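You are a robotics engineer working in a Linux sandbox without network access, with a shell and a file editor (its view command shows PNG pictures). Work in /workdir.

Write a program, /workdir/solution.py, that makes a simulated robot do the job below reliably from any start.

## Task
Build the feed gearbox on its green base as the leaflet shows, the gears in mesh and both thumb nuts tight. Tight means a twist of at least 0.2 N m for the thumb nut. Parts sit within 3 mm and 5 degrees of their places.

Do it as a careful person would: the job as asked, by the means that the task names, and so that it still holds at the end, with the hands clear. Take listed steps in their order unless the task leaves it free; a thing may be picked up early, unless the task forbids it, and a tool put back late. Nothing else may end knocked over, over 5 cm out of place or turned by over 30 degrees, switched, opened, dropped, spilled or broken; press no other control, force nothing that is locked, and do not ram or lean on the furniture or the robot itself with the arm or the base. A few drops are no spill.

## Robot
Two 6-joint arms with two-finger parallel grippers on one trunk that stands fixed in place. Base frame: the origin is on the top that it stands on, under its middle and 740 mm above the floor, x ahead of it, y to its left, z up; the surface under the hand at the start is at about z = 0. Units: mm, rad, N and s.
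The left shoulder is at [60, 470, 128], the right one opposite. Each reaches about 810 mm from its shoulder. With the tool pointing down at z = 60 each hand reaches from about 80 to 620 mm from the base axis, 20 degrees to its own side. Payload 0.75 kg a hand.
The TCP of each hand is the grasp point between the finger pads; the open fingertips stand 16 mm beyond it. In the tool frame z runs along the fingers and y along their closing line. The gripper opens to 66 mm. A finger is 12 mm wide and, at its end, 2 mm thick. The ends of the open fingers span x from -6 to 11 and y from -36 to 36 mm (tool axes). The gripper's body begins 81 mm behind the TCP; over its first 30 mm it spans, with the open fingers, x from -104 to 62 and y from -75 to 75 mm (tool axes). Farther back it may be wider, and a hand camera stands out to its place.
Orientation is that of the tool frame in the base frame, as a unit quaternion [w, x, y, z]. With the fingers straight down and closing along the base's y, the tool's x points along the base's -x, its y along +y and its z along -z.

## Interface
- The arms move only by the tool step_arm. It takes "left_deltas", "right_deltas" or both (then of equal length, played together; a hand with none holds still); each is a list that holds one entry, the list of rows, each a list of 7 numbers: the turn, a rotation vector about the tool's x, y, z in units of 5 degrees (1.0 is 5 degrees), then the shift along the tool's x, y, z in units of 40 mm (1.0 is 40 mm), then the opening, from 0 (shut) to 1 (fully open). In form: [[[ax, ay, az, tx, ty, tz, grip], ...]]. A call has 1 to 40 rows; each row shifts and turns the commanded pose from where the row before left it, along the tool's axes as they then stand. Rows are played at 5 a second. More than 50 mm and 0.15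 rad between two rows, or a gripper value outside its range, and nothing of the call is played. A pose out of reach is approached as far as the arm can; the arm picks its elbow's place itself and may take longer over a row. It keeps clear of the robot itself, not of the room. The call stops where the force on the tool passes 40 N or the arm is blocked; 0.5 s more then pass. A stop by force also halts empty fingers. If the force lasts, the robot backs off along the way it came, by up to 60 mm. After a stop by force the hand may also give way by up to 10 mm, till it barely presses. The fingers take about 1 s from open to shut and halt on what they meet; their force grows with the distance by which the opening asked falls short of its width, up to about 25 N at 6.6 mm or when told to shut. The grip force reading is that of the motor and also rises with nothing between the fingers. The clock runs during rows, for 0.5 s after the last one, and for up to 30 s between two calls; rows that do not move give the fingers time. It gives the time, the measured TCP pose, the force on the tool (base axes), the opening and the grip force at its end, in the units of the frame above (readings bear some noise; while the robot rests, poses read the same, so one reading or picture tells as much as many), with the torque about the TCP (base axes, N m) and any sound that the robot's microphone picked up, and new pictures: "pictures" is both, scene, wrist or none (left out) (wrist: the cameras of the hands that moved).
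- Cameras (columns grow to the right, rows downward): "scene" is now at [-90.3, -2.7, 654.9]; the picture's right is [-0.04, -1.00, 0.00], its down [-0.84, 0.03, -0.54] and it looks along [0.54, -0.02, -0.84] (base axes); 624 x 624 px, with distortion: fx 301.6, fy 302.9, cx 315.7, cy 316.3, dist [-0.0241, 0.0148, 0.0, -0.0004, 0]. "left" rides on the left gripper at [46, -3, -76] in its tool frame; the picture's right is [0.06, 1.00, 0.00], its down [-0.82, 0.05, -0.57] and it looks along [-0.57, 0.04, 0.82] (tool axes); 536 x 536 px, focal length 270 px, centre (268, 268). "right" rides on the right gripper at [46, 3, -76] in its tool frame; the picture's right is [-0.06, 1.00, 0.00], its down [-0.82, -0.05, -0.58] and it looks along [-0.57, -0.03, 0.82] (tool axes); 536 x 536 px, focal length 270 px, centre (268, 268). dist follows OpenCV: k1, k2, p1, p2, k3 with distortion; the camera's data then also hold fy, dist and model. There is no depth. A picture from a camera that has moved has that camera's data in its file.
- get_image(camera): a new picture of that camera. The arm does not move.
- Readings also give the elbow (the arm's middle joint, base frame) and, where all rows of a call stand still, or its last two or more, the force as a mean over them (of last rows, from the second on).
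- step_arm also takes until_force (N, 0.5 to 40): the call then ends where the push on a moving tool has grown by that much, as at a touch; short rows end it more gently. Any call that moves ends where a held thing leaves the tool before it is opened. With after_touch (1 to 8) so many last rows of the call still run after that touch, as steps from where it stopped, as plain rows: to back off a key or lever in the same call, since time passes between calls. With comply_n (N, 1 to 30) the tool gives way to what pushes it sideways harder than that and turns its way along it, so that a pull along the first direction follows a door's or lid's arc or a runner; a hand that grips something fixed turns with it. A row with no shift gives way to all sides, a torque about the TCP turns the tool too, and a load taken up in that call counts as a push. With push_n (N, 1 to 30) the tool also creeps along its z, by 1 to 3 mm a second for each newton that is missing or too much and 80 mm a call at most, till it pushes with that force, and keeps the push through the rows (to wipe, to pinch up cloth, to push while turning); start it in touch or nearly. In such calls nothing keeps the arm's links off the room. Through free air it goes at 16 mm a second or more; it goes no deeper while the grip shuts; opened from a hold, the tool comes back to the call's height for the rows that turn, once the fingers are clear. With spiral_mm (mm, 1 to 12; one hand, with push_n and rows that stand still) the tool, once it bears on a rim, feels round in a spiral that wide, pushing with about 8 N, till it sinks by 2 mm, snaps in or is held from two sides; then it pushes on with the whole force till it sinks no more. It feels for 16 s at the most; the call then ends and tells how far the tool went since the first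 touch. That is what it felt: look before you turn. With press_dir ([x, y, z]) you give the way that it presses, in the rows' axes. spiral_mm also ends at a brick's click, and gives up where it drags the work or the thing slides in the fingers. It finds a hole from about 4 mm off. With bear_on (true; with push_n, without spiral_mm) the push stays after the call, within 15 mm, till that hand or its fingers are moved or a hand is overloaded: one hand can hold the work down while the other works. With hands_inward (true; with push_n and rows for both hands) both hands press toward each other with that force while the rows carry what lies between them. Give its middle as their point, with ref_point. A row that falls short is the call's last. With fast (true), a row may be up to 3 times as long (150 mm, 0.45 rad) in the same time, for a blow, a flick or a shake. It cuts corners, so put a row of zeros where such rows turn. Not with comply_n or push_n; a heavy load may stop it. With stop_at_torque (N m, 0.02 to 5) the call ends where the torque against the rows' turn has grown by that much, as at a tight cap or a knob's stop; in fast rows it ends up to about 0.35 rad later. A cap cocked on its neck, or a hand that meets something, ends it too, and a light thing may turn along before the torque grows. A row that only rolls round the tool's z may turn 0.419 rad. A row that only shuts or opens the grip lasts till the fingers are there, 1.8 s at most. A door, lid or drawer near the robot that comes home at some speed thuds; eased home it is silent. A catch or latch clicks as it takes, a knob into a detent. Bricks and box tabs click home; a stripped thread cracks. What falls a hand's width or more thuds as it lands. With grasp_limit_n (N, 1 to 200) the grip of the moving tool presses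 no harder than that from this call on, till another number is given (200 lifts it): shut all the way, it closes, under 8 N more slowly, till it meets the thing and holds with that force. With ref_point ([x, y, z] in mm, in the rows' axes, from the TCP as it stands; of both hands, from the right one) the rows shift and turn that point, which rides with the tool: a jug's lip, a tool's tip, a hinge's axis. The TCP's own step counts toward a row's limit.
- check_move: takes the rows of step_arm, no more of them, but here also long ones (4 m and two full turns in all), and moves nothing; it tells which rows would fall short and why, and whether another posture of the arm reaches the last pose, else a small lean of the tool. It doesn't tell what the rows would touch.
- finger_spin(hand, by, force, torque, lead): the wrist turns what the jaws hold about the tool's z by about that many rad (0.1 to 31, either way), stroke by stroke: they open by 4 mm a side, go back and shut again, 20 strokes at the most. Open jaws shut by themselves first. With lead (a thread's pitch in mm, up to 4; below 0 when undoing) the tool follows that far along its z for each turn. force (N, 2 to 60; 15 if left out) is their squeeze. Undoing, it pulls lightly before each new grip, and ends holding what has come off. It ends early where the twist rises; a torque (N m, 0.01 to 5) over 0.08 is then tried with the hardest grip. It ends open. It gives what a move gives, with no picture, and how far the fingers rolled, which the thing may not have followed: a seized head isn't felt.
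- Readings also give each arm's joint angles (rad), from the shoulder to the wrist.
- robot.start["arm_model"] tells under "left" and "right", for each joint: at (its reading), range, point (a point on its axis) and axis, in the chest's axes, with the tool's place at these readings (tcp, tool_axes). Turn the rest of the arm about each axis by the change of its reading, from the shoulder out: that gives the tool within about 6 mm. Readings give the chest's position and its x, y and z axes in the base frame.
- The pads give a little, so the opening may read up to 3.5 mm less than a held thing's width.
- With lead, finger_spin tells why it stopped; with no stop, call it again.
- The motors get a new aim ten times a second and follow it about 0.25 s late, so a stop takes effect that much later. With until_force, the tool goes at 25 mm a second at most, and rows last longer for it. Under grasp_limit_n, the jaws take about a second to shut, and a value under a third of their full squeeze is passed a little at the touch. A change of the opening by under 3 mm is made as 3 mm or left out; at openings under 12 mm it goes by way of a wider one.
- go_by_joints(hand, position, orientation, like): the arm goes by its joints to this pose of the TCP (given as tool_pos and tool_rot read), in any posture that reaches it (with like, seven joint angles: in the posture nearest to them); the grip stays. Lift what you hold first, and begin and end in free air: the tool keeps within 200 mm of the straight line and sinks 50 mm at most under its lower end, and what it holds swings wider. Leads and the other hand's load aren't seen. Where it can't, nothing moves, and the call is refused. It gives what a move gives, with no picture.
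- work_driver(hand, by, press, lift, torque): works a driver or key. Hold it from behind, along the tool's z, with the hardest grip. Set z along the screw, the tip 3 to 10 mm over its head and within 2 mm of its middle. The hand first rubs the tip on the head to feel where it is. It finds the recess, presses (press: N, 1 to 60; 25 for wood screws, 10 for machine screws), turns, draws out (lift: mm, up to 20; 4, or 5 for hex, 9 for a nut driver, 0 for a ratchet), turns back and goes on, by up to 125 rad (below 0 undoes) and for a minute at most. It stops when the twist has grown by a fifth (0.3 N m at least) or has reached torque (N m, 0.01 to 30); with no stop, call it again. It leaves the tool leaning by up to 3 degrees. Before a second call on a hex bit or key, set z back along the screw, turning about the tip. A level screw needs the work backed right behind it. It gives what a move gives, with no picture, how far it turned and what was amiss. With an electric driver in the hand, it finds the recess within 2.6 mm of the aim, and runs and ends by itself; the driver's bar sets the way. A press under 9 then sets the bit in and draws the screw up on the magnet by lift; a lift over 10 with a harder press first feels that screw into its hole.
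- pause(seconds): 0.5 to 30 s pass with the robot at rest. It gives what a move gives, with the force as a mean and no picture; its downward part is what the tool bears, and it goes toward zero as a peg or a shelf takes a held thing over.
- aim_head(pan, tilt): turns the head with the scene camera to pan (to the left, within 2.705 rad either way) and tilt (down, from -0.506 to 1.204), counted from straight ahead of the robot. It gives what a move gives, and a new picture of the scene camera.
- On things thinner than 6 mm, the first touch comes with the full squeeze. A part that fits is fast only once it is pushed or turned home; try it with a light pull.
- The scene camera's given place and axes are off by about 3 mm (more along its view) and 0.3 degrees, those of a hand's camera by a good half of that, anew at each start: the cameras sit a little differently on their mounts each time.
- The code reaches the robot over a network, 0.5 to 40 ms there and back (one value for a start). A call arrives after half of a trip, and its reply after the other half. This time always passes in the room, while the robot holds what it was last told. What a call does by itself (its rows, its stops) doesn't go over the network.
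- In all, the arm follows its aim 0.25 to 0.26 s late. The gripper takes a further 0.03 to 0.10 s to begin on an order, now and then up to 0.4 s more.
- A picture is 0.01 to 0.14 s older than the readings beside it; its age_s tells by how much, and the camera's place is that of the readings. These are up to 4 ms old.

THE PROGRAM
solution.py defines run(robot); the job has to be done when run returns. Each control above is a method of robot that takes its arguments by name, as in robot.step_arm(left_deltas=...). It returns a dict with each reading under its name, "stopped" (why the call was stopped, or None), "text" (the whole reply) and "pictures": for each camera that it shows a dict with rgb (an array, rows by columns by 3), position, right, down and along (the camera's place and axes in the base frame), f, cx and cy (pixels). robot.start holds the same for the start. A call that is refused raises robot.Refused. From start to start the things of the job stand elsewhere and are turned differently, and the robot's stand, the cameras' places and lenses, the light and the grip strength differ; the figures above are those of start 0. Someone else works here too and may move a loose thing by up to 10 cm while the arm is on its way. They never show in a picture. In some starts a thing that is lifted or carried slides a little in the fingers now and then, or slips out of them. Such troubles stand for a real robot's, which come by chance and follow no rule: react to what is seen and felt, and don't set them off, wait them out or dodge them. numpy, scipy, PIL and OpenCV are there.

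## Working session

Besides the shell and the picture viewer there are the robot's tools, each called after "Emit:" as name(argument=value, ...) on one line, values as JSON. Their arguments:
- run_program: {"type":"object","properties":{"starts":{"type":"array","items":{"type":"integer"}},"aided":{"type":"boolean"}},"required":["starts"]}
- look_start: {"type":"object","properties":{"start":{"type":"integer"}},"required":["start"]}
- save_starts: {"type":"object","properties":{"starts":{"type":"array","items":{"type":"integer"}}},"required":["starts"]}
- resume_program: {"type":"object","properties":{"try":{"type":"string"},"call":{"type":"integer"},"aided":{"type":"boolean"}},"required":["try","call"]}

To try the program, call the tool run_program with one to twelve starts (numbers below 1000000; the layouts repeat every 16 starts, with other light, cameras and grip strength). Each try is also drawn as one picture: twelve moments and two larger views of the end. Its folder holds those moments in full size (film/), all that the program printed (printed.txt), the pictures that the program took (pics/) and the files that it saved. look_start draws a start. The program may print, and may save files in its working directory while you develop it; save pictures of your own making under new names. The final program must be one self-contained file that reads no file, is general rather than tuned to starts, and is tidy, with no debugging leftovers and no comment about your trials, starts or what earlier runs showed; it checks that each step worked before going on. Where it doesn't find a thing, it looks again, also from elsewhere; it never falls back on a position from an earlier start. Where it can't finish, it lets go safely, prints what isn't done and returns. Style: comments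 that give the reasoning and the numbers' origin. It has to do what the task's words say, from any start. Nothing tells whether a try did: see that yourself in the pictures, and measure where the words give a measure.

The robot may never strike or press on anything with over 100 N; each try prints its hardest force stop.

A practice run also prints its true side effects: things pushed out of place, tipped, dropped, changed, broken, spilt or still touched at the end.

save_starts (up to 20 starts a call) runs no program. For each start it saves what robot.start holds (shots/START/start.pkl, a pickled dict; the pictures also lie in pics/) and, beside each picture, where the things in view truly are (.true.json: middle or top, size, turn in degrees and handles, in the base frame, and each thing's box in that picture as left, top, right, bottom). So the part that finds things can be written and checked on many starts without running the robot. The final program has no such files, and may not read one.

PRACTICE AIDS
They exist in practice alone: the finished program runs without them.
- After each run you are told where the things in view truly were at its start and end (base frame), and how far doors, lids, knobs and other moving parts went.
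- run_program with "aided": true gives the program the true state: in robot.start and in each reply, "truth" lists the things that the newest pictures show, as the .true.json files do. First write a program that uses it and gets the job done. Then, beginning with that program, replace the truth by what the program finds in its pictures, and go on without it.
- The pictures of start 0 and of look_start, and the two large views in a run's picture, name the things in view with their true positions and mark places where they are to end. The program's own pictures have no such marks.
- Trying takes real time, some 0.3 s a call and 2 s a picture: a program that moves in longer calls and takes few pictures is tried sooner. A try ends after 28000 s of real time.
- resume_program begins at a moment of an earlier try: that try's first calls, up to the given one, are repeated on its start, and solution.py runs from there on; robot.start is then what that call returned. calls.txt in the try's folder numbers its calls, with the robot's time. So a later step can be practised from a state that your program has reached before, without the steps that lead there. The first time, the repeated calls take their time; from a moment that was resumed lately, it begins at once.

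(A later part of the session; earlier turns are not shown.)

```bash
cd /workdir; cat src/p5_room.py src/p6_survey.py src/p7_bench.py
```

```text
# ======================================================================================
# The room that the hands move in: what stands where, and routes that keep clear of it.
# ======================================================================================

# The least height of the TCP on a detour and its greatest distance from the shoulder, in mm.
DETOURS = [(0, 900), (120, 900), (160, 900), (160, 520), (210, 450), (210, 330), (280, 330)]


class Thing:
    def __init__(self, kind, frame, kinds=None):
        self.become(kind, frame, kinds)

    def become(self, kind, frame, kinds=None):
        self.kind, self.pose, self.shape = kind, frame, SHAPES[kind]
        self.kinds = kinds or (kind,)       # what it may be, as long as no hand camera has seen it
        self.size = np.linalg.norm(self.shape.corners(), axis=1).max()


def clearance(things, points):
    """Distance of each point from the nearest thing or the table, up to 40 mm."""
    flat = points.reshape(-1, 3)
    nearest = np.minimum(flat[:, 2], 40.0)
    for thing in things:
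        close = ((flat - thing.pose[:3, 3]) ** 2).sum(1) < (thing.size + 40) ** 2
        if close.any():
            nearest[close] = np.minimum(nearest[close], thing.shape.distance(carry(inverse(thing.pose), flat[close])))
    return nearest.reshape(points.shape[:-1])


def room_for_hand(things, tools, gap, load=None):
    """The least room to spare (mm) for the hand, and the points of its load, at each tool pose."""
    points, needs = hand_points(gap)
    if load is not None:
        points, needs = np.vstack([points, load]), np.r_[needs, np.ones(len(load))]
    return (clearance(things, points @ tools[..., :3, :3].swapaxes(-1, -2) + tools[..., None, :3, 3]) - needs).min(-1)


def within_reach(arm, tools):
    """Readings for these true poses, and whether they keep off the joints' limits, the
    stretched elbow and the straight wrist, where the arm can't be steered."""
    angles, reached = arm.angles_for(tools)
    inside = ((angles > arm.limits[0] + 0.15) & (angles < arm.limits[1] - 0.15)).all(-1)
    return angles, reached & inside & (angles[..., 2] > 0.45) & (angles[..., 4] > 0.3)


def route(arm, things, goal):
    """Readings that lead to the goal's: straight across if that is clear by 15 mm (or by what
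    the ends have), else by way of points higher up, nearer to the shoulder or farther from the pole."""
    both = np.array([arm.angles, goal])
    ends, gap = arm.true_tool(both), max(arm.gap, arm.opening)
    load = carry(arm.hold, arm.part.shape.corners()) if arm.part else None
    spare = room_for_hand(things, ends, gap, load)
    best = np.inf, None
    for ahead, (height, farthest) in itertools.product((0, 50, 110), DETOURS):
        vias = ends.copy()
        vias[:, 0, 3] += ahead
        outward = (vias[:, :3, 3] - arm.shoulder) * [1, 1, 0]
        vias[:, :3, 3] -= unit(outward) * np.maximum(np.linalg.norm(outward, axis=1, keepdims=True) - farthest, 0)
        vias[:, 2, 3] = np.maximum(vias[:, 2, 3], height)
        (first, last), reached = arm.angles_for(vias, both)
        if not reached.all():
            continue
        legs = [leg for leg in [(arm.angles, first), (first, last), (last, goal)] if np.abs(leg[1] - leg[0]).max() > 3e-3]
        path = np.vstack([arm.arc(*leg) for leg in legs] or [goal])
        tools = arm.true_tool(np.vstack([path, (path + np.vstack([arm.angles, path[:-1]])) / 2]))
        away = np.linalg.norm(tools[:, None, :3, 3] - ends[:, :3, 3], axis=2)
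        lack = (np.minimum((spare + 0.2 * away).min(1) - 2, 15) - room_for_hand(things, tools, gap, load)).max()
        best = min(best, (lack, path), key=lambda option: option[0])
        if lack <= 0:
            break
    if best[0] > 8:
        raise Trouble(f"the {arm.side} hand has no clear way")
    return best[1]


class Trouble(Exception):
    """Something that a step could not overcome."""


# ======================================================================================
# The survey: the head camera's picture, redrawn as a chart of the table from above.
# It tells where things are within about 5 mm; the hand cameras then identify and measure.
# ======================================================================================

class Chart:
    CELL, LEVEL = 2.0, 12.0                 # mm a cell; the height at which it is true to scale
    CORNER, CELLS = np.array([-60.0, -560.0]), (560, 350)   # the area that the hands reach

    def __init__(self, view):
        self.view = view
        cells = np.stack(np.meshgrid(np.arange(self.CELLS[1]), np.arange(self.CELLS[0])), -1)
        logs = np.log(cv2.GaussianBlur(view.rgb, (0, 0), 0.7) + 6)
        # The palest seventh of the picture is the white wall and the leaflet: that sets white.
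        logs -= np.median(logs[logs.min(2) > np.percentile(logs.min(2), 85)], 0)
        red, green, blue = cv2.split(view.sample(logs, view.project(self.place(cells))))
        # Against white, the table reads about 0.22 red, 0.4 yellow and -0.4 bright; the pale
        # boards 0.1, 0.2 and -0.1; steel and paper 0 and 0; the base -0.33 red.
        self.red, self.yellow, self.bright = red - green, green - blue, green
        self.free = np.uint8(view.shows(view.project(self.place(cells))))

    def place(self, cells):
        flat = self.CORNER + self.CELL * np.asarray(cells)
        return np.concatenate([flat, np.full(flat.shape[:-1] + (1,), self.LEVEL)], -1)

    def cell(self, points):
        """The cells in which points of any height appear."""
        return (self.view.on_level(self.view.project(points), self.LEVEL)[..., :2] - self.CORNER) / self.CELL

    def raised(self, cell, height):
        return self.view.on_level(self.view.project(self.place(cell)), height)

    def strike(self, thing):
        """Takes what a known thing covers out of the search."""
        cells = self.cell(carry(thing.pose, thing.shape.corners()))
        hull = cv2.convexHull(np.clip(cells, -2000, 2000).astype(np.int32))
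        cv2.polylines(cv2.fillConvexPoly(self.free, hull, 0), [hull], True, 0, 5)

    def best_box(self, feature, length, width, height, yaws, sides=(0, 1, 2, 3)):
        """The rectangle whose inside outdoes the strips along these sides by most: (contrast, pose)."""
        feature = cv2.resize(np.where(self.free, feature, np.median(feature)).astype(np.float32), None,
                             fx=0.5, fy=0.5, interpolation=cv2.INTER_AREA)
        long, wide, strip, best = round(length / 4), round(width / 4), 3, (-np.inf, None)
        for yaw in yaws:
            matrix = cv2.getRotationMatrix2D((feature.shape[1] / 2, feature.shape[0] / 2), yaw / DEG, 1)
            matrix[:, 2] += 170 - np.array(feature.shape[::-1]) / 2
            turned = cv2.warpAffine(feature, matrix, (340, 340), borderValue=float(np.median(feature)))
            ends, flanks = cv2.blur(turned, (strip, wide)), cv2.blur(turned, (long, strip))
            strips = [np.roll(flanks, (wide + strip) // 2 + 1, 0), np.roll(ends, (long + strip) // 2 + 1, 1),
                      np.roll(ends, -((long + strip) // 2 + 1), 1), np.roll(flanks, -((wide + strip) // 2 + 1), 0)]
            strips = np.array([strips[side] for side in sides])
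            contrast = cv2.blur(turned, (long, wide)) - (strips.max(0) + strips.mean(0)) / 2
            y, x = np.unravel_index(contrast.argmax(), contrast.shape)
            if contrast[y, x] > best[0]:
                cell = 2 * cv2.invertAffineTransform(matrix) @ [x, y, 1] + 0.5
                best = contrast[y, x], upright(self.raised(cell, height) * [1, 1, 0], yaw)
        return best

    def spots(self, feature, radius, least):
        """Cells at which a disc of this radius outdoes its surround, as (contrast, cell), best first."""
        distance = np.hypot(*np.mgrid[-22:23, -22:23]) * self.CELL
        disc, ring = distance < radius, (distance > radius + 5) & (distance < radius + 13)
        contrast = cv2.filter2D(np.float32(feature * self.free), -1, disc / disc.sum() - ring / ring.sum())
        peaks = np.argwhere((contrast == ndimage.maximum_filter(contrast, int(radius) + 3)) & (contrast > least))
        return sorted(((contrast[y, x], np.array([x, y])) for y, x in peaks), key=lambda spot: -spot[0])

    def ground(self, layer):
        """What the table would read without the small parts: its median over 110 mm."""
        usual = np.median(layer[self.free > 0])
        levels = np.uint8(ramp(np.where(self.free, layer, usual), -2, 1) * 255)
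        return np.maximum(cv2.medianBlur(levels, 55) / 85 - 2, usual - 0.1)

    def find_large(self, kind):
        """The rough pose of the base, the leaflet, the plate, the rack or the board, or None."""
        neutral = ramp(np.abs(self.red) + np.abs(self.yellow), 0.3, 0.08) * ramp(self.bright, -0.9, -0.6)
        pale = np.clip(self.bright - self.yellow - self.red, -1.1, -0.25)
        half_turn = np.arange(-180, 0, 4) * DEG
        search, least = {
            "base": ((ramp(self.red, 0, -0.2), 220, 90, 15, half_turn), 0.4),
            "leaflet": ((neutral, 420, 24, 0, np.arange(-140, -38, 3) * DEG, (0, 1, 2)), 0.3),
            "plate": ((neutral, 214, 40, 27, half_turn), 0.35),
            "board": ((pale, 210, 150, 10, half_turn), 0.2),
            "rack": ((pale, 170, 120, 18, half_turn), 0.15)}[kind]
        contrast, frame = self.best_box(*search)
        if contrast < least:
            return None
        return frame @ pose([0, -12 * (kind == "leaflet"), REST_TOP * (kind == "plate")])

    def measure(self, kind, rough, others=()):
        return self.view.locate(SHAPES[kind], rough, spread([6, 6, 0.1], [0.05, 0.05, 3]), 12,
                                np.array([-2, 0, 2]) * DEG, others, (2, 1.5, 1.5))

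    def yellowest(self, points):
        cells = np.clip(self.cell(points).astype(int), 0, np.array(self.CELLS[::-1]) - 1)
        return ndimage.maximum_filter(cv2.blur(self.yellow, (3, 3)), 7)[cells[:, 1], cells[:, 0]].mean()

    def find_small(self):
        """Spots that may be small parts, as (the kinds that it may be, likeliest first; cell)."""
        red, yellow, bright = (layer - self.ground(layer) for layer in (self.red, self.yellow, self.bright))
        steel = np.maximum(ramp(self.yellow + self.red, 0.16, 0.06), ramp(bright, -0.4, -0.8))
        found = []
        for kinds, feature, radius, least in [
                (("collar",), ramp(red - np.maximum(yellow, 0) / 2, 0.05, 0.25), 9, 0.3),
                (("pinion", "bush"), ramp(yellow, 0.1, 0.45), 12, 0.25),
                (("output gear", "double gear"), steel, 26, 0.6),
                (("nut", "shaft"), steel, 12, 0.4)]:
            for _, cell in self.spots(feature, radius, least):
                if all(np.linalg.norm(cell - other) * self.CELL > (34 if "gear" in names[0] else 20)
                       for names, other in found):
                    found.append((kinds, cell))
        # Of the two large wheels the double gear is the brighter, though glare can deceive.
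        wheels = [k for k, (kinds, _) in enumerate(found) if "gear" in kinds[0]]
        shine = cv2.blur(self.bright, (17, 17))
        if wheels:
            brightest = max(wheels, key=lambda k: shine[tuple(found[k][1][::-1])])
            found[brightest] = found[brightest][0][::-1], found[brightest][1]
        return found


def ramp(values, zero, one):
    return np.clip((values - zero) / (one - zero), 0, 1)


# ======================================================================================
# The bench: both arms, and all that is known about the things on the table.
# ======================================================================================

class Bench:
    def __init__(self, robot):
        self.robot = robot
        self.arms = [Arm(robot, "left"), Arm(robot, "right")]
        self.robot_parts = [Thing("pole", pose())] + [Thing("foot", pose(arm.shoulder * [1, 1, 0])) for arm in self.arms]
        self.large = {}         # base, leaflet, rack, board, the plate and its rest
        self.loose = []         # small parts that are not built in
        self.fitted = []        # parts on the base
        self.slots = list(SLOTS)    # places in the rack that have not been found empty
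        self.identified = []    # loose parts that a hand camera has seen, and spots where it saw none

    @property
    def base(self):
        return self.large["base"]

    def things(self, *without):
        everything = self.robot_parts + list(self.large.values()) + self.loose + self.fitted
        return [thing for thing in everything if thing not in without]

    def near(self, point, *without):
        """The things about a point that may hide edges, as (shape, pose)."""
        return [(thing.shape, thing.pose) for thing in self.things(*without, *self.robot_parts)
                if np.linalg.norm(thing.pose[:3, 3] - point) < 140]

    def travel(self, arm, target, **options):
        goal, reached = arm.angles_for(target)
        if not reached:
            raise Trouble(f"the {arm.side} hand can't reach its goal")
        arm.follow(route(arm, self.things(), goal), **options)

    def park(self, arm):
        """Folds the arm ahead of its own foot, clear of the other arm and the head camera's view."""
        berth, here = (pose(arm.shoulder * [1, 1, 0] + 230 * heading(bearing) + 215 * UP, hand_axes(bearing))
                       for bearing in (0.0, arm.bearing(arm.tool[:3, 3])))
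        if np.linalg.norm(arm.tool[:3, 3] - berth[:3, 3]) > 60:
            # Before the first survey nothing is known, so the hand draws in before it swings.
            for target in [berth] if self.large else [here, berth]:
                self.travel(arm, target)

    # ---------------------------------------------------------------- the survey

    def survey(self, pan=0.0, tilt=1.0):
        """Looks over the whole table and renews what is known about everything not built in."""
        for arm in self.arms:
            self.park(arm)
        chart = Chart(View(self.robot.aim_head(pan=pan, tilt=tilt)["pictures"]["scene"]))
        for thing in self.robot_parts:
            chart.strike(thing)
        for kind in ("leaflet", "base", "plate"):
            if kind != "plate" or all(thing.kind != "plate" for thing in self.fitted):
                self.renew(chart, kind)
            if kind in self.large:
                chart.strike(self.large[kind])
        if "plate" in self.large and self.large["plate"].pose[2, 3] > REST_TOP - 5:
            self.large["rest"] = Thing("rest", self.large["plate"].pose @ pose([0, 0, -REST_TOP]))
        bare = chart.free.copy()
        for kind in ("board", "rack"):
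            self.renew(chart, kind)
            if kind in self.large:
                chart.strike(self.large[kind])
        chart.free = bare
        rack = self.large.get("rack")
        self.loose = [Thing(kind, rack.pose @ pose(place)) for kind, place in self.slots if rack]
        for thing in self.loose + self.fitted:
            chart.strike(thing)
        for kinds, cell in chart.find_small():
            self.loose += self.interpret(chart, kinds, cell)

    def renew(self, chart, kind):
        """Keeps a large thing's pose while its edges are still there, else searches for it."""
        known = self.large.get(kind)
        hiding = [(thing.shape, thing.pose) for thing in self.fitted]
        if known:
            check = chart.measure(kind, known.pose, hiding)
            if check.score > 0.6 * known.score:
                if np.linalg.norm((check.pose - known.pose)[:2, 3]) > 6:
                    self.move(known, check.pose)
                return
        rough = chart.find_large(kind)
        if rough is None:
            return
        sighting = chart.measure(kind, rough)
        either = [sighting.pose, sighting.pose @ upright([0, 0, 0], np.pi)]
        # The base's yellow label and the rack's brass bushes tell which way round they stand.
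        marks = {"base": LABEL, "rack": [place for name, place in SLOTS if name == "bush"]}.get(kind)
        if known or marks is None:
            frame = min(either, key=lambda f: abs(wrap(yaw_of(f) - yaw_of(known.pose if known else rough))))
        else:
            frame = max(either, key=lambda f: chart.yellowest(carry(f, marks)))
        if not known:
            self.large[kind] = Thing(kind, frame)
            self.large[kind].score = sighting.score
        elif sighting.score > check.score + 0.1:
            self.move(known, frame)

    def move(self, thing, frame):
        """Notes a thing's new pose. The base is not fixed to the table; what is built on it goes along."""
        change = frame @ inverse(thing.pose)
        for moved in [thing] + self.fitted * (thing.kind == "base"):
            moved.pose = change @ moved.pose
            moved.pose[:3, :3] = square_axes(moved.pose[:3, :3])

    def interpret(self, chart, kinds, cell):
        """The thing that a spot of the chart stands for, if any."""
        middle = SHAPES[kinds[0]].corners()[:, 2].max() * 0.6
        level = self.support(chart.raised(cell, middle + 5), 8)
        place = chart.raised(cell, level + middle) - middle * UP
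        for thing in self.identified:
            if np.linalg.norm(chart.cell(carry(thing.pose, [0, 0, middle])) - cell) * chart.CELL < 12:
                return [thing] if thing.kinds else []
        return [Thing(kinds[0], pose(place), kinds)]

    def support(self, point, margin=0.0):
        """The height of what a small part at this point would stand on."""
        for kind, top in [("base", BASE_TOP), ("rack", RACK_TOP), ("board", BOARD_TOP)]:
            if kind in self.large:
                thing = self.large[kind]
                if thing.shape.distance(carry(inverse(thing.pose), [[point[0], point[1], top / 2]]))[0] < margin:
                    return top
        return 0.0

    # ---------------------------------------------------------------- calibration

    def calibrate(self, arm, wanted=6):
        """The readings are off by degrees, mostly through the joints' zeros. Pictures of the
        base from postures as unlike as possible tell those errors; the fingers tell the mount's."""
        centre = carry(self.base.pose, [0, 0, BASE_TOP])
        mounts, taken = [], []
        for _ in range(2 * wanted):
            # The first pictures are taken from afar, where the errors can't make the hand touch.
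            far = len(arm.sightings) < 2
            tools = np.array([aimed(arm, centre, arm.bearing(centre) + yaw * DEG, tilt * DEG, distance)
                              for yaw in range(-120, 121, 15) for tilt in (-15, 0, 15, 30)
                              for distance in ([320, 360] if far else [230, 270])])
            angles, good = within_reach(arm, tools)
            good &= room_for_hand(self.things(), tools, FULL_GAP) > (30 if far else 20)
            # The fingers hide least of the base where it lies across the picture.
            merit = np.abs(tools[:, :3, 1] @ self.base.pose[:3, 0]) * (2 if far else 0.3)
            if taken:
                merit += np.linalg.norm((angles[:, None] - taken) * [1, 2, 2, 1, 1, 0.5], axis=2).min(1)
            choice = np.where(good, merit, -1).argmax()
            if not good[choice]:
                break
            self.travel(arm, tools[choice], pictures="wrist")
            taken.append(angles[choice])
            view = arm.look()
            change, score = arm.check_mount(view)
            mounts += [change] if score > 0.5 else []
            starts = [self.base.pose, Chart(view).find_large("base")]
            sighting = max((view.fit(self.base.shape, upright(start[:3, 3] + lift * UP, self.base_yaw(start)),
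                                     spread(40, 8), reaches=(12, 9, 6, 4, 3, 2, 1.5, 1.5))
                            for start in starts if start is not None for lift in (-12, 0, 12)), key=lambda s: s.score)
            trace(f"calibrate {arm.side}", view, [(self.base.shape, sighting.pose)], sighting.score,
                  change_between(self.base.pose, sighting.pose) * [1, 1, 1, 57, 57, 57], change[:3], score)
            if sighting.score > 0.55:
                arm.learn(view, sighting, self.base.pose, spread(0.1, 0.02))
            if len(arm.sightings) == wanted:
                break
        if len(arm.sightings) < 3 or not mounts:
            raise Trouble(f"the {arm.side} hand's camera could not make out the base")
        arm.set_mount(np.median(mounts, 0))
        self.park(arm)

    def base_yaw(self, frame):
        return yaw_of(self.base.pose) + wrap(yaw_of(frame) - yaw_of(self.base.pose), np.pi)


def aimed(arm, point, yaw, tilt, distance):
    """A tool pose whose camera sees the point at this distance, in the strip of its picture
    that the fingers leave free, which lies 12 degrees from the tool's axis."""
    axes = hand_axes(yaw, tilt)
    return pose(point - axes @ (arm.mount[:3, 3] + distance * np.array([-np.sin(0.21), 0, np.cos(0.21)])), axes)
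```

```bash
cd /workdir; cat src/p8_grips.py src/p9_handling.py
```

```text
# ======================================================================================
# Grips: how the fingers stand to a part, chosen to suit both where it lies and where it goes.
# ======================================================================================

# Width between the pads, and the height on the part's axis of the pinch, which lies 6 mm
# above the fingertips. Each height keeps the tips about 3 mm over what lies below them.
GRIPS = {"shaft": (12, 50), "double gear": (31.5, 21.5), "pinion": (20, 22), "collar": (19, 9.5),
         "output gear": (55.5, 9), "plate": (36, 8.5), "bush": (23, 17.5), "nut": (27, 12.5)}
TILTS = np.array([0, 10, -10, 20, -20, 30, -30, 40, -40]) * DEG
LOOK_HEIGHT = 50.0      # from so far above its grip the hand camera sees a part clear of the fingers


def pinch_point(kind):
    """The pads' middle lies 1.5 mm off the tool's axis, but a nut has to turn about that axis."""
    return np.array([0.0 if kind == "nut" else 1.5, 0.0, 10.0])


def grip_pose(kind, yaw, tilt):
    """The tool's pose in the part's frame."""
    axes = hand_axes(yaw, tilt)
    lowest_corner = 6 * np.cos(tilt) + 5 * abs(np.sin(tilt))
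    return pose((GRIPS[kind][1] + max(lowest_corner - 6, 0)) * UP - axes @ pinch_point(kind), axes)


def yaws_for(kind):
    """The hand's yaws in the part's frame. On teeth, each pad bridges a gap and rests on two."""
    count, first = {"plate": (2, 0), "double gear": (14, 0), "output gear": (26, 0.5)}.get(kind, (24, 0))
    return (np.arange(count) + first) * 2 * np.pi / count


def open_gap(kind, side_room):
    return min(GRIPS[kind][0] + 2 * side_room, FULL_GAP)


def ease(arm, things, tools, gap, rise, least=0.0):
    """How well the arm can work at each tool pose and up to `rise` mm above it: the room
    to spare up to 8 mm, less a charge for awkward joints; minus infinity where it can't."""
    column = np.repeat(tools[:, None], 4, 1)
    column[..., 2, 3] += np.linspace(0, rise, 4)
    angles, good = within_reach(arm, column[:, [0, -1]])
    value = np.full(len(tools), -np.inf)
    good = good.all(1)
    if good.any():
        room = room_for_hand(things, column[good], gap)
        angles = angles[good]
        awkward = (0.4 * np.abs(angles[..., 5]) + 4 * np.maximum(np.abs(angles[..., 5]) - 2.3, 0)
                   + np.abs(angles[..., 3]) + 8 * np.maximum(0.8 - angles[..., 2], 0)).max(1)
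        # The room under the fingertips is small by design, so it only has to be there.
        merit = 4 * np.minimum(room[:, 0], 1.5) + np.minimum(room[:, 1:].min(1), 8) - awkward
        value[good] = np.where(room.min(1) > least, merit, -np.inf)
    return value


class Place:
    """Where a part is to be set down, on the table or in the frame of the base, and how far
    above that it first meets the rim or the tip that guides it."""

    def __init__(self, kind, frame, base=None, depth=0.0):
        self.kind, self.frame, self.base, self.depth = kind, frame, base, depth
        self.rise = depth + 24      # the height from which the hand looks before it comes down
        self.tilts = TILTS[:1] if kind == "nut" and base else TILTS

    @property
    def pose(self):
        return self.base.pose @ self.frame if self.base else self.frame


def turned_like(frame, other):
    """The frame, turned about its own axis to the other's yaw."""
    return pose(frame[:3, 3], swing(other[:3, 2], frame[:3, 2]) @ other[:3, :3])


def sight(view, kind, expected, doubt, reach, others):
    """Finds a part within `reach` mm of its expected pose, whichever way its teeth stand."""
    shape = SHAPES[kind]
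    yaws = np.arange(4) * np.pi / 2 / shape.teeth if shape.teeth else (0.0,)
    found = view.locate(shape, expected, doubt, reach, yaws, others)
    if kind == "double gear":
        # The large wheel fits after every tooth, but the small one only after half a turn.
        turned = [found.pose @ upright([0, 0, 0], k * np.pi / 13) for k in range(13)]
        best = max(turned, key=lambda frame: view.agreement(frame, *view.visible_edges(shape, frame, others)))
        found = view.fit(shape, best, doubt, others, turned_like(expected, best), best[:3, 3], (2, 1.5, 1.5))
    return found


# ======================================================================================
# Handling: finding a part, picking it up and setting it down.
# ======================================================================================

class Handler(Bench):
    def plan(self, part, place, arms=None):
        """The best way to take the part to the place, as (merit, arm, tool pose at the part), or None."""
        grips = np.array([grip_pose(part.kind, yaw, tilt) for tilt in place.tilts for yaw in yaws_for(part.kind)])
        best, rows = None, (len(place.tilts), -1)
        for arm in arms or self.arms:
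            take = ease(arm, self.things(), part.pose @ grips, open_gap(part.kind, 7), LOOK_HEIGHT)
            if np.isinf(take).all():
                continue
            give = ease(arm, self.things(part), place.pose @ grips, open_gap(part.kind, 4), place.rise)
            # A hand that is already over the part should not turn far from where it has measured.
            if arms:
                take -= 3 * np.linalg.norm(turn_vector(part.pose[:3, :3] @ grips[:, :3, :3] @ arm.tool[:3, :3].T), axis=1)
            merit = take.reshape(rows) + (give.reshape(rows).max(1) - 0.1 * np.abs(place.tilts) / DEG)[:, None]
            if np.isfinite(merit.max()) and (best is None or merit.max() > best[0]):
                best = merit.max(), arm, part.pose @ grips[merit.argmax()]
        return best

    def relay(self, part, place):
        """A free place on the table, to which one hand can bring the part and from which a hand
        can take it on."""
        spots = np.array([[x, y, 0.0] for x in range(100, 501, 25) for y in range(-300, 301, 25)])
        room = np.min([thing.shape.distance(carry(inverse(thing.pose), spots + 5 * UP)) for thing in self.things(part)], 0)
        room -= SHAPES[part.kind].corners()[:, 0].max()
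        first, second = (min(self.arms, key=lambda arm: np.linalg.norm(arm.shoulder - frame[:3, 3]))
                         for frame in (part.pose, place.pose))
        stretch = sum(np.maximum(np.linalg.norm(spots - arm.shoulder * [1, 1, 0], axis=1) - 520, 0) for arm in (first, second))
        detour = np.linalg.norm(spots - place.pose[:3, 3], axis=1)
        for k in np.argsort(0.3 * stretch + 0.03 * detour - np.minimum(room, 45))[:40]:
            spot = Place(part.kind, upright(spots[k], yaw_of(self.base.pose)))
            if room[k] > 18 and self.plan(part, spot) and self.plan(Thing(part.kind, spot.pose), place):
                return spot
        raise Trouble(f"no hand can bring the {part.kind} to its place")

    # ---------------------------------------------------------------- picking up

    def examine(self, arm, part, reach):
        """Measures a loose part in the hand camera's picture and settles what it is and how it lies."""
        view, others = arm.look(), self.near(part.pose[:3, 3], part)
        found = {kind: self.find_resting(view, kind, part.pose, reach, others) for kind in part.kinds}
        # Where one shape is a part of another, both fit: the one that explains more edges wins.
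        best = max(sighting.score for sighting in found.values())
        kind = max(found, key=lambda name: (found[name].score - 0.7 * best) * found[name].count)
        trace(f"examine {kind}", view, [(SHAPES[kind], found[kind].pose, others)], *[x for k, s in found.items() for x in (k, s.score, s.count)], found[kind].pose[:3, 3], lean_of(found[kind].pose) / DEG, truly(kind, found[kind].pose))
        if found[kind].score < 0.45:
            part.kinds = ()
            self.clear_slot(part)
        else:
            part.become(kind, found[kind].pose)
        if part in self.loose and part not in self.identified:
            self.identified.append(part)
        return bool(part.kinds)

    def find_resting(self, view, kind, rough, reach, others):
        """A part near a rough pose: standing level, or else leaning on an edge."""
        place = rough[:3, 3]
        level = place[2] if kind in ("shaft", "plate") else self.support(place)
        found = sight(view, kind, upright([*place[:2], level], yaw_of(rough)), spread([10, 10, 0.8], [1, 1, 10]), reach, others)
        radius = SHAPES[kind].corners()[:, 0].max()
        if kind in ("shaft", "plate"):
            return found
        around = [self.support(place + (radius + 6) * heading(angle)) for angle in np.arange(12) * np.pi / 6]
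        if np.ptp(around) == 0:
            return found
        # The rim rests on the lower level, and the underside on the edge of the higher one.
        uphill = unit(sum((height - min(around)) * heading(k * np.pi / 6) for k, height in enumerate(around)))
        tries = [sight(view, kind, upright([*place[:2], height], yaw_of(rough)), spread([10, 10, 0.8], [1, 1, 10]), reach, others)
                 for height in set(around) - {level}]
        for lean in np.array([12, 20, 30]) * DEG:
            start = pose([*place[:2], min(around) + radius * np.sin(lean)], turn(lean * np.cross(uphill, UP)) @ turn([0, 0, yaw_of(rough)]))
            tries.append(sight(view, kind, start, spread([10, 10, 2], [4, 4, 10]), reach, others))
        other = max(tries, key=lambda sighting: sighting.score)
        return other if other.score > found.score + 0.04 else found

    def pick_up(self, part, place):
        """Takes the part in a grip that suits the place. Returns the arm, or None if the hand
        camera shows that the survey was wrong about the part."""
        _, arm, tool = self.plan(part, place)
        arm.opening = open_gap(part.kind, 7)
        self.travel(arm, shifted(tool, LOOK_HEIGHT * UP), pictures="wrist")
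        plan = self.examine(arm, part, 16) and part.kind == place.kind and self.plan(part, place, [arm])
        if not plan:
            return None
        planned, grip = part.pose, inverse(part.pose) @ plan[2]
        if np.linalg.norm(change_between(arm.tool, plan[2])[3:]) > 20 * DEG:
            self.travel(arm, shifted(plan[2], LOOK_HEIGHT * UP))
        arm.follow(arm.line(shifted(plan[2], 24 * UP), 10), pictures="wrist")
        if not self.examine(arm, part, 5) or np.linalg.norm((part.pose - planned)[:3, 3]) > 6:
            arm.lift(LOOK_HEIGHT - 24)
            return None
        arm.come_down((part.pose if part.kind == "plate" else turned_like(part.pose, planned)) @ grip, (8, 0), within=1.1)
        arm.grip(0)
        trace("closed", None, (), arm.gap)
        # The pads give a little, so the opening reads up to 3.5 mm less than the width.
        if not -4 < arm.gap - GRIPS[part.kind][0] < 2:
            raise Trouble(f"the fingers closed to {arm.gap} mm, which is not the {part.kind}'s width")
        self.forget(part)
        arm.part, arm.hold = part, inverse(arm.tool) @ part.pose
        arm.hold[1, 3] -= carry(arm.hold, GRIPS[part.kind][1] * UP)[1]    # closing has centred it
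        arm.first_hold = arm.hold
        arm.lift(LOOK_HEIGHT, pictures="wrist")
        self.check_hold(arm, arm.look())
        return arm

    def clear_slot(self, part):
        rack = self.large.get("rack")
        self.slots = [slot for slot in self.slots
                      if not rack or np.linalg.norm(carry(rack.pose, slot[1]) - part.pose[:3, 3]) > 20]

    def forget(self, part):
        self.clear_slot(part)
        self.large = {kind: thing for kind, thing in self.large.items() if thing is not part}
        self.loose = [thing for thing in self.loose if thing is not part]
        self.identified = [thing for thing in self.identified if thing is not part]

    def check_hold(self, arm, view):
        """Measures where the part sits in the fingers. As a rule it is where it was taken; but
        it can slide along the pads and swivel between them, so that is tried as well."""
        shape, axes = arm.part.shape, arm.tool[:3, :3]
        pinch = carry(arm.tool, pinch_point(arm.part.kind))
        others = self.near(pinch)
        steady = view.fit(shape, arm.tool @ arm.hold, spread([1, 0.4, 0.8], [0.6, 0.8, 2], axes), others,
                          arm.tool @ arm.first_hold, pinch, (5, 3, 2, 1.5, 1.5))
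        starts = [changed(arm.tool @ arm.hold, np.r_[axes @ [x, 0, z], axes[:, 1] * swivel * DEG], pinch)
                  for x, z, swivel in itertools.product((-4, 0, 4), (0, 5), (-14, 0, 14))]
        slid = max((view.fit(shape, start, spread([3, 0.4, 3], [1.5, 8, 4], axes), others, None, pinch, (8, 5, 3, 2, 1.5, 1.5))
                    for start in starts), key=lambda sighting: sighting.score)
        found = slid if slid.score > steady.score + 0.035 else steady
        trace(f"hold {arm.part.kind}", view, [(shape, found.pose, others)], steady.score, slid.score, "SLID" * (found is slid), change_between(arm.first_hold, inverse(arm.tool) @ found.pose, pinch_point(arm.part.kind)) * [1, 1, 1, 57, 57, 57], arm.gap, truly(arm.part.kind, found.pose))
        if found.score < 0.35:
            raise Trouble(f"the {arm.part.kind} can't be made out in the fingers")
        arm.hold = inverse(arm.tool) @ found.pose
        if found is slid:
            arm.first_hold = arm.hold

    # ---------------------------------------------------------------- setting down

    def bring(self, arm, place, yaws):
        """Carries the part over its place, turned by the most convenient of these yaws, which it returns."""
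        goals = np.array([place.pose @ upright([0, 0, 0], yaw) for yaw in yaws])
        merit = ease(arm, self.things(), goals @ inverse(arm.hold), open_gap(place.kind, 4), place.rise, -2.5)
        if np.isinf(merit).all():
            raise Trouble(f"the hand can't set the {place.kind} down in this grip")
        self.travel(arm, shifted(goals[merit.argmax()], place.rise * UP) @ inverse(arm.hold), pictures="wrist")
        return yaws[merit.argmax()]

    def let_go(self, arm, rise):
        part, arm.part = arm.part, None
        part.pose = arm.tool @ arm.hold
        arm.grip(open_gap(part.kind, 4))
        arm.lift(rise, pictures="wrist")
        return part

    def set_aside(self, arm, place):
        """Stands the part on the table. The soft arm presses with about 2 N for the last 5 mm."""
        goal = place.pose @ upright([0, 0, 0], self.bring(arm, place, yaws_for(place.kind)))
        self.check_hold(arm, arm.look())
        arm.follow(arm.line(shifted(goal, 6 * UP) @ inverse(arm.hold), 8))
        arm.follow(arm.line(shifted(goal, -5 * UP) @ inverse(arm.hold), 2), rest=2)
        part = self.let_go(arm, LOOK_HEIGHT)
        self.loose.append(part)
        self.identified.append(part)
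```

```bash
cd /workdir; cat src/pa_build.py; for f in dev/full.py dev/lib.py dev/aid.py dev/tr.py dev/ckpt.py dev/sumry.sh dev/sub.py; do echo "#### $f"; cat $f; done
```

```text
# ======================================================================================
# Building: the leaflet's steps.
# ======================================================================================

SHAFT_TOP, PLATE_TOP = 74.0, POST_TOP + 10
# Each part in the leaflet's order, with its place along the base (x runs to the right of one
# who reads the label), the height of its underside, and that of the rim or tip that it meets first.
STEPS = ([("shaft", x, SHAFT_TOP - 68, BASE_TOP) for x in (0, -HOLE_PITCH, HOLE_PITCH)]
         + [("double gear", 0, BASE_TOP, SHAFT_TOP), ("pinion", -HOLE_PITCH, BASE_TOP, SHAFT_TOP),
            ("collar", HOLE_PITCH, BASE_TOP, SHAFT_TOP), ("output gear", HOLE_PITCH, BASE_TOP + 14, SHAFT_TOP),
            ("plate", 0, POST_TOP, SHAFT_TOP)]
         + [("bush", x, POST_TOP, SHAFT_TOP) for x in (0, -HOLE_PITCH, HOLE_PITCH)]
         + [("nut", x, PLATE_TOP, STUD_TOP) for x in (-POST_PITCH, POST_PITCH)])
MESHING = ("pinion", "output gear")
# Heights over its seat at which a part meets a second edge: teeth, the studs or the plate's holes.
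LEDGES = {"pinion": 12, "output gear": 12, "plate": STUD_TOP - POST_TOP - 3, "bush": 10}
THREAD = 1.25 / (2 * np.pi)     # mm a radian, M8
# The wrist's own friction reads up to 0.1 N m, so this reading leaves a margin over the
# 0.2 N m that are asked. The pads begin to slip on the nut at about 0.5.
TIGHT = 0.37


class Builder(Handler):
    def fetch(self, place):
        """Brings a hand to hold a part for this place, and returns its arm."""
        for _ in range(10):
            self.survey()
            parts = [thing for thing in self.things(*self.fitted) if place.kind in thing.kinds]
            trace("survey", None, (), [(t.kind, t.pose[:2, 3].astype(int).tolist()) for t in parts])
            if not parts:
                raise Trouble(f"the {place.kind} was not found")
            part = min(parts, key=lambda thing: (thing.kinds.index(place.kind), len(thing.kinds),
                                                 np.linalg.norm(thing.pose[:3, 3] - place.pose[:3, 3])))
            part.become(place.kind, part.pose, part.kinds)
            goal = place if self.plan(part, place) else self.relay(part, place)
            arm = self.pick_up(part, goal)
            if arm and goal is place:
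                return arm
            if arm:
                self.set_aside(arm, goal)
        raise Trouble(f"the {place.kind} could not be picked up")

    # ---------------------------------------------------------------- measuring at the base

    def register(self, arm):
        """Measures the held part, the base and what stands on it in one picture, so that what is
        left of the arm's errors drops out between them."""
        view, tip, held = arm.look(), carry(arm.tool, TIP), []
        if arm.part:
            self.check_hold(arm, view)
            held = [(arm.part.shape, arm.tool @ arm.hold)]
        others = held + self.near(tip, self.base)
        level = upright(self.base.pose[:3, 3] * [1, 1, 0], yaw_of(self.base.pose))
        found = view.fit(self.base.shape, self.base.pose, spread([2, 2, 1.2], [0.3, 0.3, 0.6]), others, level, tip,
                         (6, 4, 3, 2, 1.5, 1.5))
        if found.score < 0.6:
            pushed = view.locate(self.base.shape, level, spread([10, 10, 1.2], [0.3, 0.3, 3]), 25, np.arange(-9, 10, 3) * DEG, others)
            found = pushed if pushed.score > found.score + 0.1 else found
        change = change_between(self.base.pose, found.pose, tip) * [1, 1, 1, 57, 57, 57]   # trace
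        if found.score < 0.45:
            trace("register", view, [(self.base.shape, found.pose, others)], "FAILED", found.score, found.count, change)
            raise Trouble("the base is not where it was")
        self.move(self.base, found.pose)
        for part in self.fitted:
            if part.kind in ("shaft", "double gear", "plate"):
                seen = self.measure_fitted(view, part, held)
                if seen.score > 0.55 and seen.count > 40:
                    part.pose = seen.pose
        trace("register", view, [(t.shape, t.pose, held + self.near(t.pose[:3, 3], t)) for t in [self.base] + self.fitted], found.score, found.count, change)
        return view

    def measure_fitted(self, view, part, held=(), height=0.0):
        """A part at its place or so far above it. A shaft can lean by 2 degrees in its hole."""
        others = list(held) + self.near(part.pose[:3, 3], part)
        expected = shifted(turned_like(part.place.pose, part.pose), height * UP)
        if part.kind == "shaft":
            return view.fit(part.shape, expected, spread([0.2, 0.2, 1], [1.2, 1.2, 0.01]), others, None,
                            carry(expected, 8 * UP), (6, 4, 3, 2, 1.5))
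        if part.shape.teeth:
            return sight(view, part.kind, expected, spread([0.7, 0.7, 1], [0.7, 0.7, 10]), 1, others)
        return view.fit(part.shape, expected, spread([0.7, 0.7, 1], 0.5), others, reaches=(5, 3, 2, 1.5, 1.5))

    def mesh_yaws(self, place):
        """The yaws at which the part's teeth fall into the gaps of the double gear's."""
        teeth = SHAPES[place.kind].teeth
        double = next(part for part in self.fitted if part.kind == "double gear")
        yaw = yaw_of(inverse(self.base.pose) @ double.pose)
        # Count in pitches from the line between the shafts to a tooth, on both wheels in the
        # same sense: in mesh the two counts add up to one half.
        if place.kind == "pinion":
            other, towards = (yaw + np.pi / 26 - np.pi) * 26 / (2 * np.pi), 0
        else:
            other, towards = yaw * 14 / (2 * np.pi), np.pi - np.pi / 26
        return towards + (0.5 - other + np.arange(teeth)) * 2 * np.pi / teeth

    def tool_for(self, arm, place, yaw, height):
        """The tool pose that has the held part so far above its place. On a shaft it follows the shaft's lean."""
        goal = place.pose @ upright(height * UP, yaw)
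        for shaft in self.fitted:
            if shaft.kind == "shaft" and place.kind != "plate" and shaft.place.frame[0, 3] == place.frame[0, 3] and height > 14:
                goal[:2, 3] = carry(shaft.pose, min(goal[2, 3] - shaft.pose[2, 3], 68) * UP)[:2]
        return goal @ inverse(arm.hold)

    def height(self, arm, place):
        return (inverse(place.pose) @ arm.tool @ arm.hold)[2, 3]

    # ---------------------------------------------------------------- fitting

    def approach(self, arm, place, yaws):
        """Brings the part to 3 mm over its entry, looking twice on the way. Returns its yaw."""
        yaw = self.bring(arm, place, yaws)
        self.register(arm)
        arm.come_down(self.tool_for(arm, place, yaw, place.depth + 11), (0,), arm.hold[:3, 3], 3, pictures="wrist")
        self.register(arm)
        arm.come_down(self.tool_for(arm, place, yaw, place.depth + 3), (3, 0), arm.hold[:3, 3], 0.8)
        arm.settle()
        trace_pose("above", self, arm, place)
        return yaw

    def sink(self, arm, place, yaw, height, radius=0.0, rock=0.0, **options):
        """Aims the part at a height, and returns where it gets to. The arm yields 2 mm to the
        newton, so a rim stops it gently. A chamfer catches it from 1.5 mm off; to catch it from
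        farther, it circles on the way with this radius, and a wheel rocks by this angle."""
        top = (inverse(place.pose) @ arm.true_tool(arm.aim) @ arm.hold)[2, 3]
        rows = 36 if radius else int(abs(top - height) / 2.5) + 1
        tools = []
        for share in np.arange(1, rows + 1) / rows:
            swell = min(1, 8 * share, 8 * (1 - share))
            tool = self.tool_for(arm, place, yaw + swell * rock * np.sin(6 * np.pi * share), top + share * (height - top))
            tools.append(shifted(tool, swell * radius * heading(9 * np.pi * share)))
        arm.follow(arm.angles_for(tools, arm.aim)[0], rest=2, touching=True, **options)
        trace_pose(f"sink {height:.0f} r{radius}", self, arm, place)
        return self.height(arm, place)

    def enter(self, arm, place, yaws):
        """Starts the part on its shaft or in its hole, and returns its yaw."""
        for radius in (1.6, 2.0, 2.8, 2.2):
            yaw = self.approach(arm, place, yaws)
            if self.sink(arm, place, yaw, place.depth - 7, radius) < place.depth - 3.5:
                return yaw
            trace("MISSED")
            self.sink(arm, place, yaw, place.depth + 15)
        raise Trouble(f"the {place.kind} did not enter")

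    def seat(self, arm, place, yaw):
        """Takes a part that has entered down to its seat. It is never drawn off again, as it
        could bind and bring the shaft with it."""
        ledge = LEDGES.get(place.kind)
        if ledge and self.height(arm, place) > ledge - 3.5:
            pitch = 2 * np.pi / arm.part.shape.teeth if place.kind in MESHING else 0.0
            if pitch:
                yaw = min(self.mesh_yaws(place), key=lambda other: abs(wrap(other - yaw)))
            for radius, rock in [(1.0, 0.15), (1.5, 0.7), (2.5, 0.7)]:
                self.sink(arm, place, yaw, ledge + 2)
                if self.sink(arm, place, yaw, ledge - 7, radius, rock * pitch) < ledge - 3.5:
                    break
                trace("LEDGE")
            else:
                return
        while self.height(arm, place) > 14:
            aim = max(self.height(arm, place) - 15, 4)
            if self.sink(arm, place, yaw, aim) > aim + 6 and self.sink(arm, place, yaw, aim, 1.5) > aim + 6:
                trace("JAMMED")
                return
        if self.sink(arm, place, yaw, -4) > 3.5:
            trace("HIGH")
            self.sink(arm, place, yaw, -5, 1.3)

    def release(self, arm, place):
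        """Lets go, and checks from above that the part has stayed at its place."""
        part = self.let_go(arm, 20 if place.kind == "shaft" else 45)
        part.place = place
        self.fitted.append(part)
        seen = self.measure_fitted(self.register(arm), part)
        off = inverse(place.pose) @ seen.pose
        trace("released", None, (), seen.score, seen.count, off[:3, 3], lean_of(off) / DEG, truly(part.kind, seen.pose))
        part.pose = seen.pose

    # ---------------------------------------------------------------- the nuts

    def stroke_range(self, arm, place):
        """Tool poses at the nut, 0.1 rad apart in the sense that tightens, through the longest
        stretch in which the wrist can roll and the hand has room."""
        middle = place.pose @ grip_pose("nut", 0, 0)
        rolled = arm.angles_for(middle)[0] @ arm.roll
        tools = np.array([middle @ upright([0, 0, 0], angle - rolled) for angle in np.arange(-2.4, 2.41, 0.1)])
        free = room_for_hand(self.things(), tools, open_gap("nut", 5)) > 2
        stretches, count = ndimage.label(free)
        if count == 0:
            raise Trouble("the hand has no room to turn the nut")
        return tools[stretches == np.bincount(stretches)[1:].argmax() + 1]

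    def turn_nut(self, arm, angle, step, **options):
        count = max(round(angle / step), 1)
        tools = [shifted(arm.tool @ upright([0, 0, 0], angle * share), -THREAD * angle * share * UP)
                 for share in np.arange(1, count + 1) / count]
        arm.follow(arm.angles_for(tools, arm.angles + np.outer(np.arange(1, count + 1) / count, angle * arm.roll))[0], **options)
        return arm.reply[arm.side + "_wrist_torque"][2]

    def tighten(self, arm):
        """Adds twist in small steps, once a stroke has met the seat. True when it is there."""
        twists = [0.0]
        for step in range(20):
            twists.append(self.turn_nut(arm, 0.04, 0.04, rest=2))
            trace("twist", None, (), twists[-1], arm.tool[:3, 3], arm.gap)
            if np.mean(twists[-2:]) > TIGHT:
                return True
            if step == 3 and max(twists[-2:]) < 0.17:
                break
        return False

    def screw_on(self, arm, place):
        tools = self.stroke_range(arm, place)
        # The last 0.5 rad of the range are kept for tightening; a call has room for 3.9 rad.
        stroke = min(0.1 * (len(tools) - 6), 3.9)
        yaw = self.approach(arm, place, [yaw_of(inverse(place.pose) @ tools[0] @ arm.hold)])
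        self.sink(arm, place, yaw, place.depth - 7, 1.0)
        nut, arm.part = arm.part, None
        nut.place, nut.pose, height = place, arm.tool @ arm.hold, place.depth - 2
        trace_state("nut", self, arm, place, nut)
        for _ in range(int(60 / stroke) + 4):
            # Slowly, as a stop takes 0.25 s to act, and 0.3 rad past the seat the pads would slip.
            twist = self.turn_nut(arm, stroke, 0.1, stop_at_torque=0.18)
            trace("stroke", None, (), stroke, twist, arm.tool[:3, 3], arm.gap, arm.reply["stopped"])
            tight = (arm.reply["stopped"] or twist > 0.2) and self.tighten(arm)
            arm.grip(open_gap("nut", 5))
            start = pose(arm.tool[:3, 3], tools[0][:3, :3])
            back = arm.angles_for(start)[0]
            arm.follow(arm.angles + np.linspace(0, 1, int(stroke / 0.14) + 6)[1:, None] * (back - arm.angles), pictures="wrist")
            seen = self.measure_fitted(self.register(arm), nut, height=max(height - THREAD * stroke, 0))
            height = (inverse(place.pose) @ seen.pose)[2, 3]
            trace("nut seen", None, (), seen.score, (inverse(place.pose) @ seen.pose)[:3, 3], tight, truly("nut", seen.pose))
            if seen.score < 0.4:
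                raise Trouble("the nut has come off its stud")
            nut.pose = seen.pose
            if tight:
                arm.lift(45)
                return self.fitted.append(nut)
            start[:3, 3] = carry(nut.pose, GRIPS["nut"][1] * UP) - start[:3, :3] @ pinch_point("nut")
            arm.come_down(start, (), pinch_point("nut"), 0.8)
            arm.grip(0)
        raise Trouble("the nut did not become tight")

    # ---------------------------------------------------------------- the whole job

    def recover(self):
        """After trouble, hands that hold nothing open, and all rise clear of the work."""
        for arm in self.arms:
            if arm.part and arm.gap < GRIPS[arm.part.kind][0] - 6:
                arm.part = None
            if not arm.part and arm.opening == 0:
                arm.grip(arm.gap + 10)
            if arm.tool[2, 3] < 120:
                arm.lift(min(135 - arm.tool[2, 3], 80))

    def fit_part(self, place):
        for _ in range(3):
            try:
                arm = next((arm for arm in self.arms if arm.part), None)
                if arm:
                    self.survey()
                arm = arm or self.fetch(place)
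                if place.kind == "nut":
                    return self.screw_on(arm, place)
                yaws = self.mesh_yaws(place) if place.kind in MESHING else yaws_for(place.kind)
                self.seat(arm, place, self.enter(arm, place, yaws))
                return self.release(arm, place)
            except Trouble as trouble:
                trace("TROUBLE", None, (), trouble)
                self.recover()
                trace_state("trouble", self, place)
        raise Trouble(f"the {place.kind} could not be fitted")

    def build(self, first=0):
        if not first:
            self.survey()
            for arm in self.arms:
                self.calibrate(arm)
        for step, (kind, x, z, entry) in list(enumerate(STEPS))[first:]:
            trace_state(f"step{step}", self)
            self.fit_part(Place(kind, pose([x, 0, z]), self.base, entry - z))
        for arm in self.arms:
            self.park(arm)
        trace("DONE")
#### dev/full.py
for f in('lib','aid','tr'): exec(open(f'/workdir/dev/{f}.py').read())
def run(robot):
    robot=Spy(robot);b=Builder(robot)
    try: b.build()
    except Exception:
        import traceback;trace('EXC',None,(),traceback.format_exc()[-700:])
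#### dev/lib.py
import glob,pickle,json,sys,os,time
for _f in sorted(glob.glob('/workdir/src/p*.py')): exec(compile(open(_f).read(),_f,'exec'))
np.set_printoptions(precision=2,suppress=True,linewidth=170)
def draw(view,items,centre=None,half=100,sc=3,gamma=.7,flip=True):
    im=np.clip((view.rgb[...,::-1]/255.)**gamma*270,0,255).astype(np.uint8)
    im=cv2.resize(im,None,fx=sc,fy=sc,interpolation=cv2.INTER_CUBIC); 
    cols=[(255,0,255),(0,255,0),(255,255,0),(0,0,255)]
    for k,it in enumerate(items):
        sh,fr=it[:2]; P,T=view.visible_edges(sh,fr,it[2] if len(it)>2 else ())
        for u in (view.project(carry(fr,P))+.5)*sc-.5: cv2.circle(im,(int(round(u[0])),int(round(u[1]))),1+(sc>3),cols[k%4],-1)
    if centre is not None:
        u=np.clip(view.project(np.array(centre,float)),half,view.size-half).astype(int); im=im[(u[1]-half)*sc:(u[1]+half)*sc,(u[0]-half)*sc:(u[0]+half)*sc]
    return im[::-1,::-1].copy() if flip else im
def sheet(ims,cols,out='/tmp/m.png'):
    ims=list(ims)
    while len(ims)%cols: ims.append(ims[0]*0)
    cv2.imwrite(out,np.vstack([np.hstack(ims[i:i+cols]) for i in range(0,len(ims),cols)]))
def label(im,t,y=14): cv2.putText(im,t,(3,y),0,.5,(0,0,0),3); cv2.putText(im,t,(3,y),0,.5,(0,255,255),1); return im
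def q2R(q): return Rotation.from_quat([q[1],q[2],q[3],q[0]]).as_matrix()
def rectify(v,F,z,half,res=8,gamma=.7):
    g=(np.arange(int(2*half*res))+.5)/res-half
    X,Y=np.meshgrid(g,-g); P=np.stack([X,Y,np.full_like(X,z)],-1)
    u=v.project(carry(F,P)).astype(np.float32)
    im=cv2.remap(v.rgb,u,None,cv2.INTER_CUBIC)
    return np.clip((np.clip(im[...,::-1],0,255)/255.)**gamma*270,0,255).astype(np.uint8)
#### dev/aid.py
# development helpers: things from the true state
KINDS={'gear shaft':'shaft','flanged bush':'bush','small pinion':'pinion','double gear':'double gear','spacer collar':'collar','output gear':'output gear','bearing plate':'plate','thumb nut':'nut','plate rest':'rest','gear board':'board','gearbox base':'base','shaft board':'rack','leaflet':'leaflet'}
def true_frame(t):
    F=upright([*t['centre'][:2],t['foot_top_z'][0]],t['yaw']*DEG)
    if t['name']=='leaflet': F=F@pose([0,-96.5,0])
    return F
def truth_list(r):
    t=r['truth']; return t['things'] if isinstance(t,dict) else t
#### dev/tr.py
# development tracing (stripped from the final build)
_N=[0];LOG=[];_T0=time.time();SAVE=True
def trace(tag,view=None,items=(),*vals):
    _N[0]+=1
    txt=' '.join(f'{v:.2f}' if isinstance(v,(float,np.floating)) else str(v) for v in vals)
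    open('trace.txt','a').write(f'{_N[0]:03d} c{CALLS[0]} {tag} {txt}\n')
    if view is not None and SAVE:
        os.makedirs('tr',exist_ok=True)
        cv2.imwrite(f'tr/{_N[0]:03d}.jpg',label(draw(view,items,sc=2),f'{_N[0]} {tag}'),[1,88])
        pickle.dump(dict(tag=tag,picture=view.picture,camera=view.camera,blind=np.packbits(view.blind),items=[(next((k for k,s in SHAPES.items() if s is it[0]),None),it[1]) for it in items],truth=TRUTH[0]),open(f'tr/{_N[0]:03d}.pkl','wb'))
CALLS=[0];TRUTH=[None]
class Spy:
    def __init__(s,robot): s._r=robot;s.start=robot.start;s.Refused=robot.Refused
    def __getattr__(s,n):
        f=getattr(s._r,n)
        def g(**k):
            r=f(**k);CALLS[0]+=1
            if r.get('truth'): TRUTH[0]=r['truth']
            return r
        return g
def loadtr(f):
    d=pickle.load(open(f,'rb'));v=View(d['picture'],d['camera']);v.blind=np.unpackbits(d['blind'])[:v.blind.size].reshape(v.blind.shape)>0;return v,d
def trace_move(arm,start,path,lead):
    pickle.dump(dict(side=arm.side,call=CALLS[0],start=start,path=np.array(path),lead=lead,slack=arm.slack,end=arm.angles,cmd=arm.solve(arm.command,arm.angles)[0],clock=arm.reply['clock'],force=arm.reply[arm.side+'_wrist_force'],part=arm.part.kind if arm.part else None),open('moves.pkl','ab'))
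sys.path.insert(0,'/workdir/dev');import ckpt
def trace_state(tag,*o):
    ckpt.G=globals();os.makedirs('ck',exist_ok=True);ckpt.save(o,f'ck/{CALLS[0]:03d}_{tag}.pkl')
def load_state(f,robot):
    ckpt.G=globals();return ckpt.load(f,robot)
def truly(kind,F):
    if not TRUTH[0]: return ''
    c=carry(F,[0,0,SHAPES[kind].corners()[:,2].max()/2]);L=[t for t in truth_list({'truth':TRUTH[0]}) if KINDS[t['name']]==kind]
    if not L: return 'T none'
    t=min(L,key=lambda t:np.linalg.norm(t['centre']-c));return f"T{(t['centre']-c).round().astype(int).tolist()} tilt {t['tilt']}"
def trace_pose(tag,b,arm,place):
    F=inverse(place.pose)@arm.tool@arm.hold
    trace(tag,None,(),F[:3,3],lean_of(F)/DEG,np.array(arm.reply[arm.side+'_wrist_force']))
#### dev/ckpt.py
import pickle
G={}
def mk(n): return G[n].__new__(G[n])
class P(pickle.Pickler):
    def persistent_id(s,o):
        n=type(o).__name__
        if n=='Spy': return 'robot'
        if n=='Shape':
            for k,v in G['SHAPES'].items():
                if v is o: return k
    def reducer_override(s,o):
        n=type(o).__name__
        if not isinstance(o,type) and G.get(n) is type(o):
            d=dict(o.__dict__)
            if 'reply' in d: d['reply']={k:v for k,v in d['reply'].items() if k!='pictures'}
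            return mk,(n,),d
        return NotImplemented
def save(o,f): P(open(f,'wb')).dump(o)
def load(f,robot):
    u=pickle.Unpickler(open(f,'rb'));u.persistent_load=lambda k:robot if k=='robot' else G['SHAPES'][k];return u.load()
#### dev/sumry.sh
#!/bin/bash
# one summary per try
for d in /workdir/runs/$1*; do echo "== $(basename $d) $(grep -c DONE $d/trace.txt) $(tail -1 $d/calls.txt | cut -d' ' -f1-2)"; grep -a "TROUBLE\|SLID\|MISSED\|LEDGE\|JAMMED\|HIGH\|FAILED\|Error\|Trouble:" $d/trace.txt | sed 's/  */ /g' | cut -c1-${2:-150} | head -${3:-8}; done
#### dev/sub.py
def sub(f,a,b):
    f='/workdir/src/'+f; s=open(f).read(); assert s.count(a)==1,(f,a,s.count(a)); open(f,'w').write(s.replace(a,b))
```

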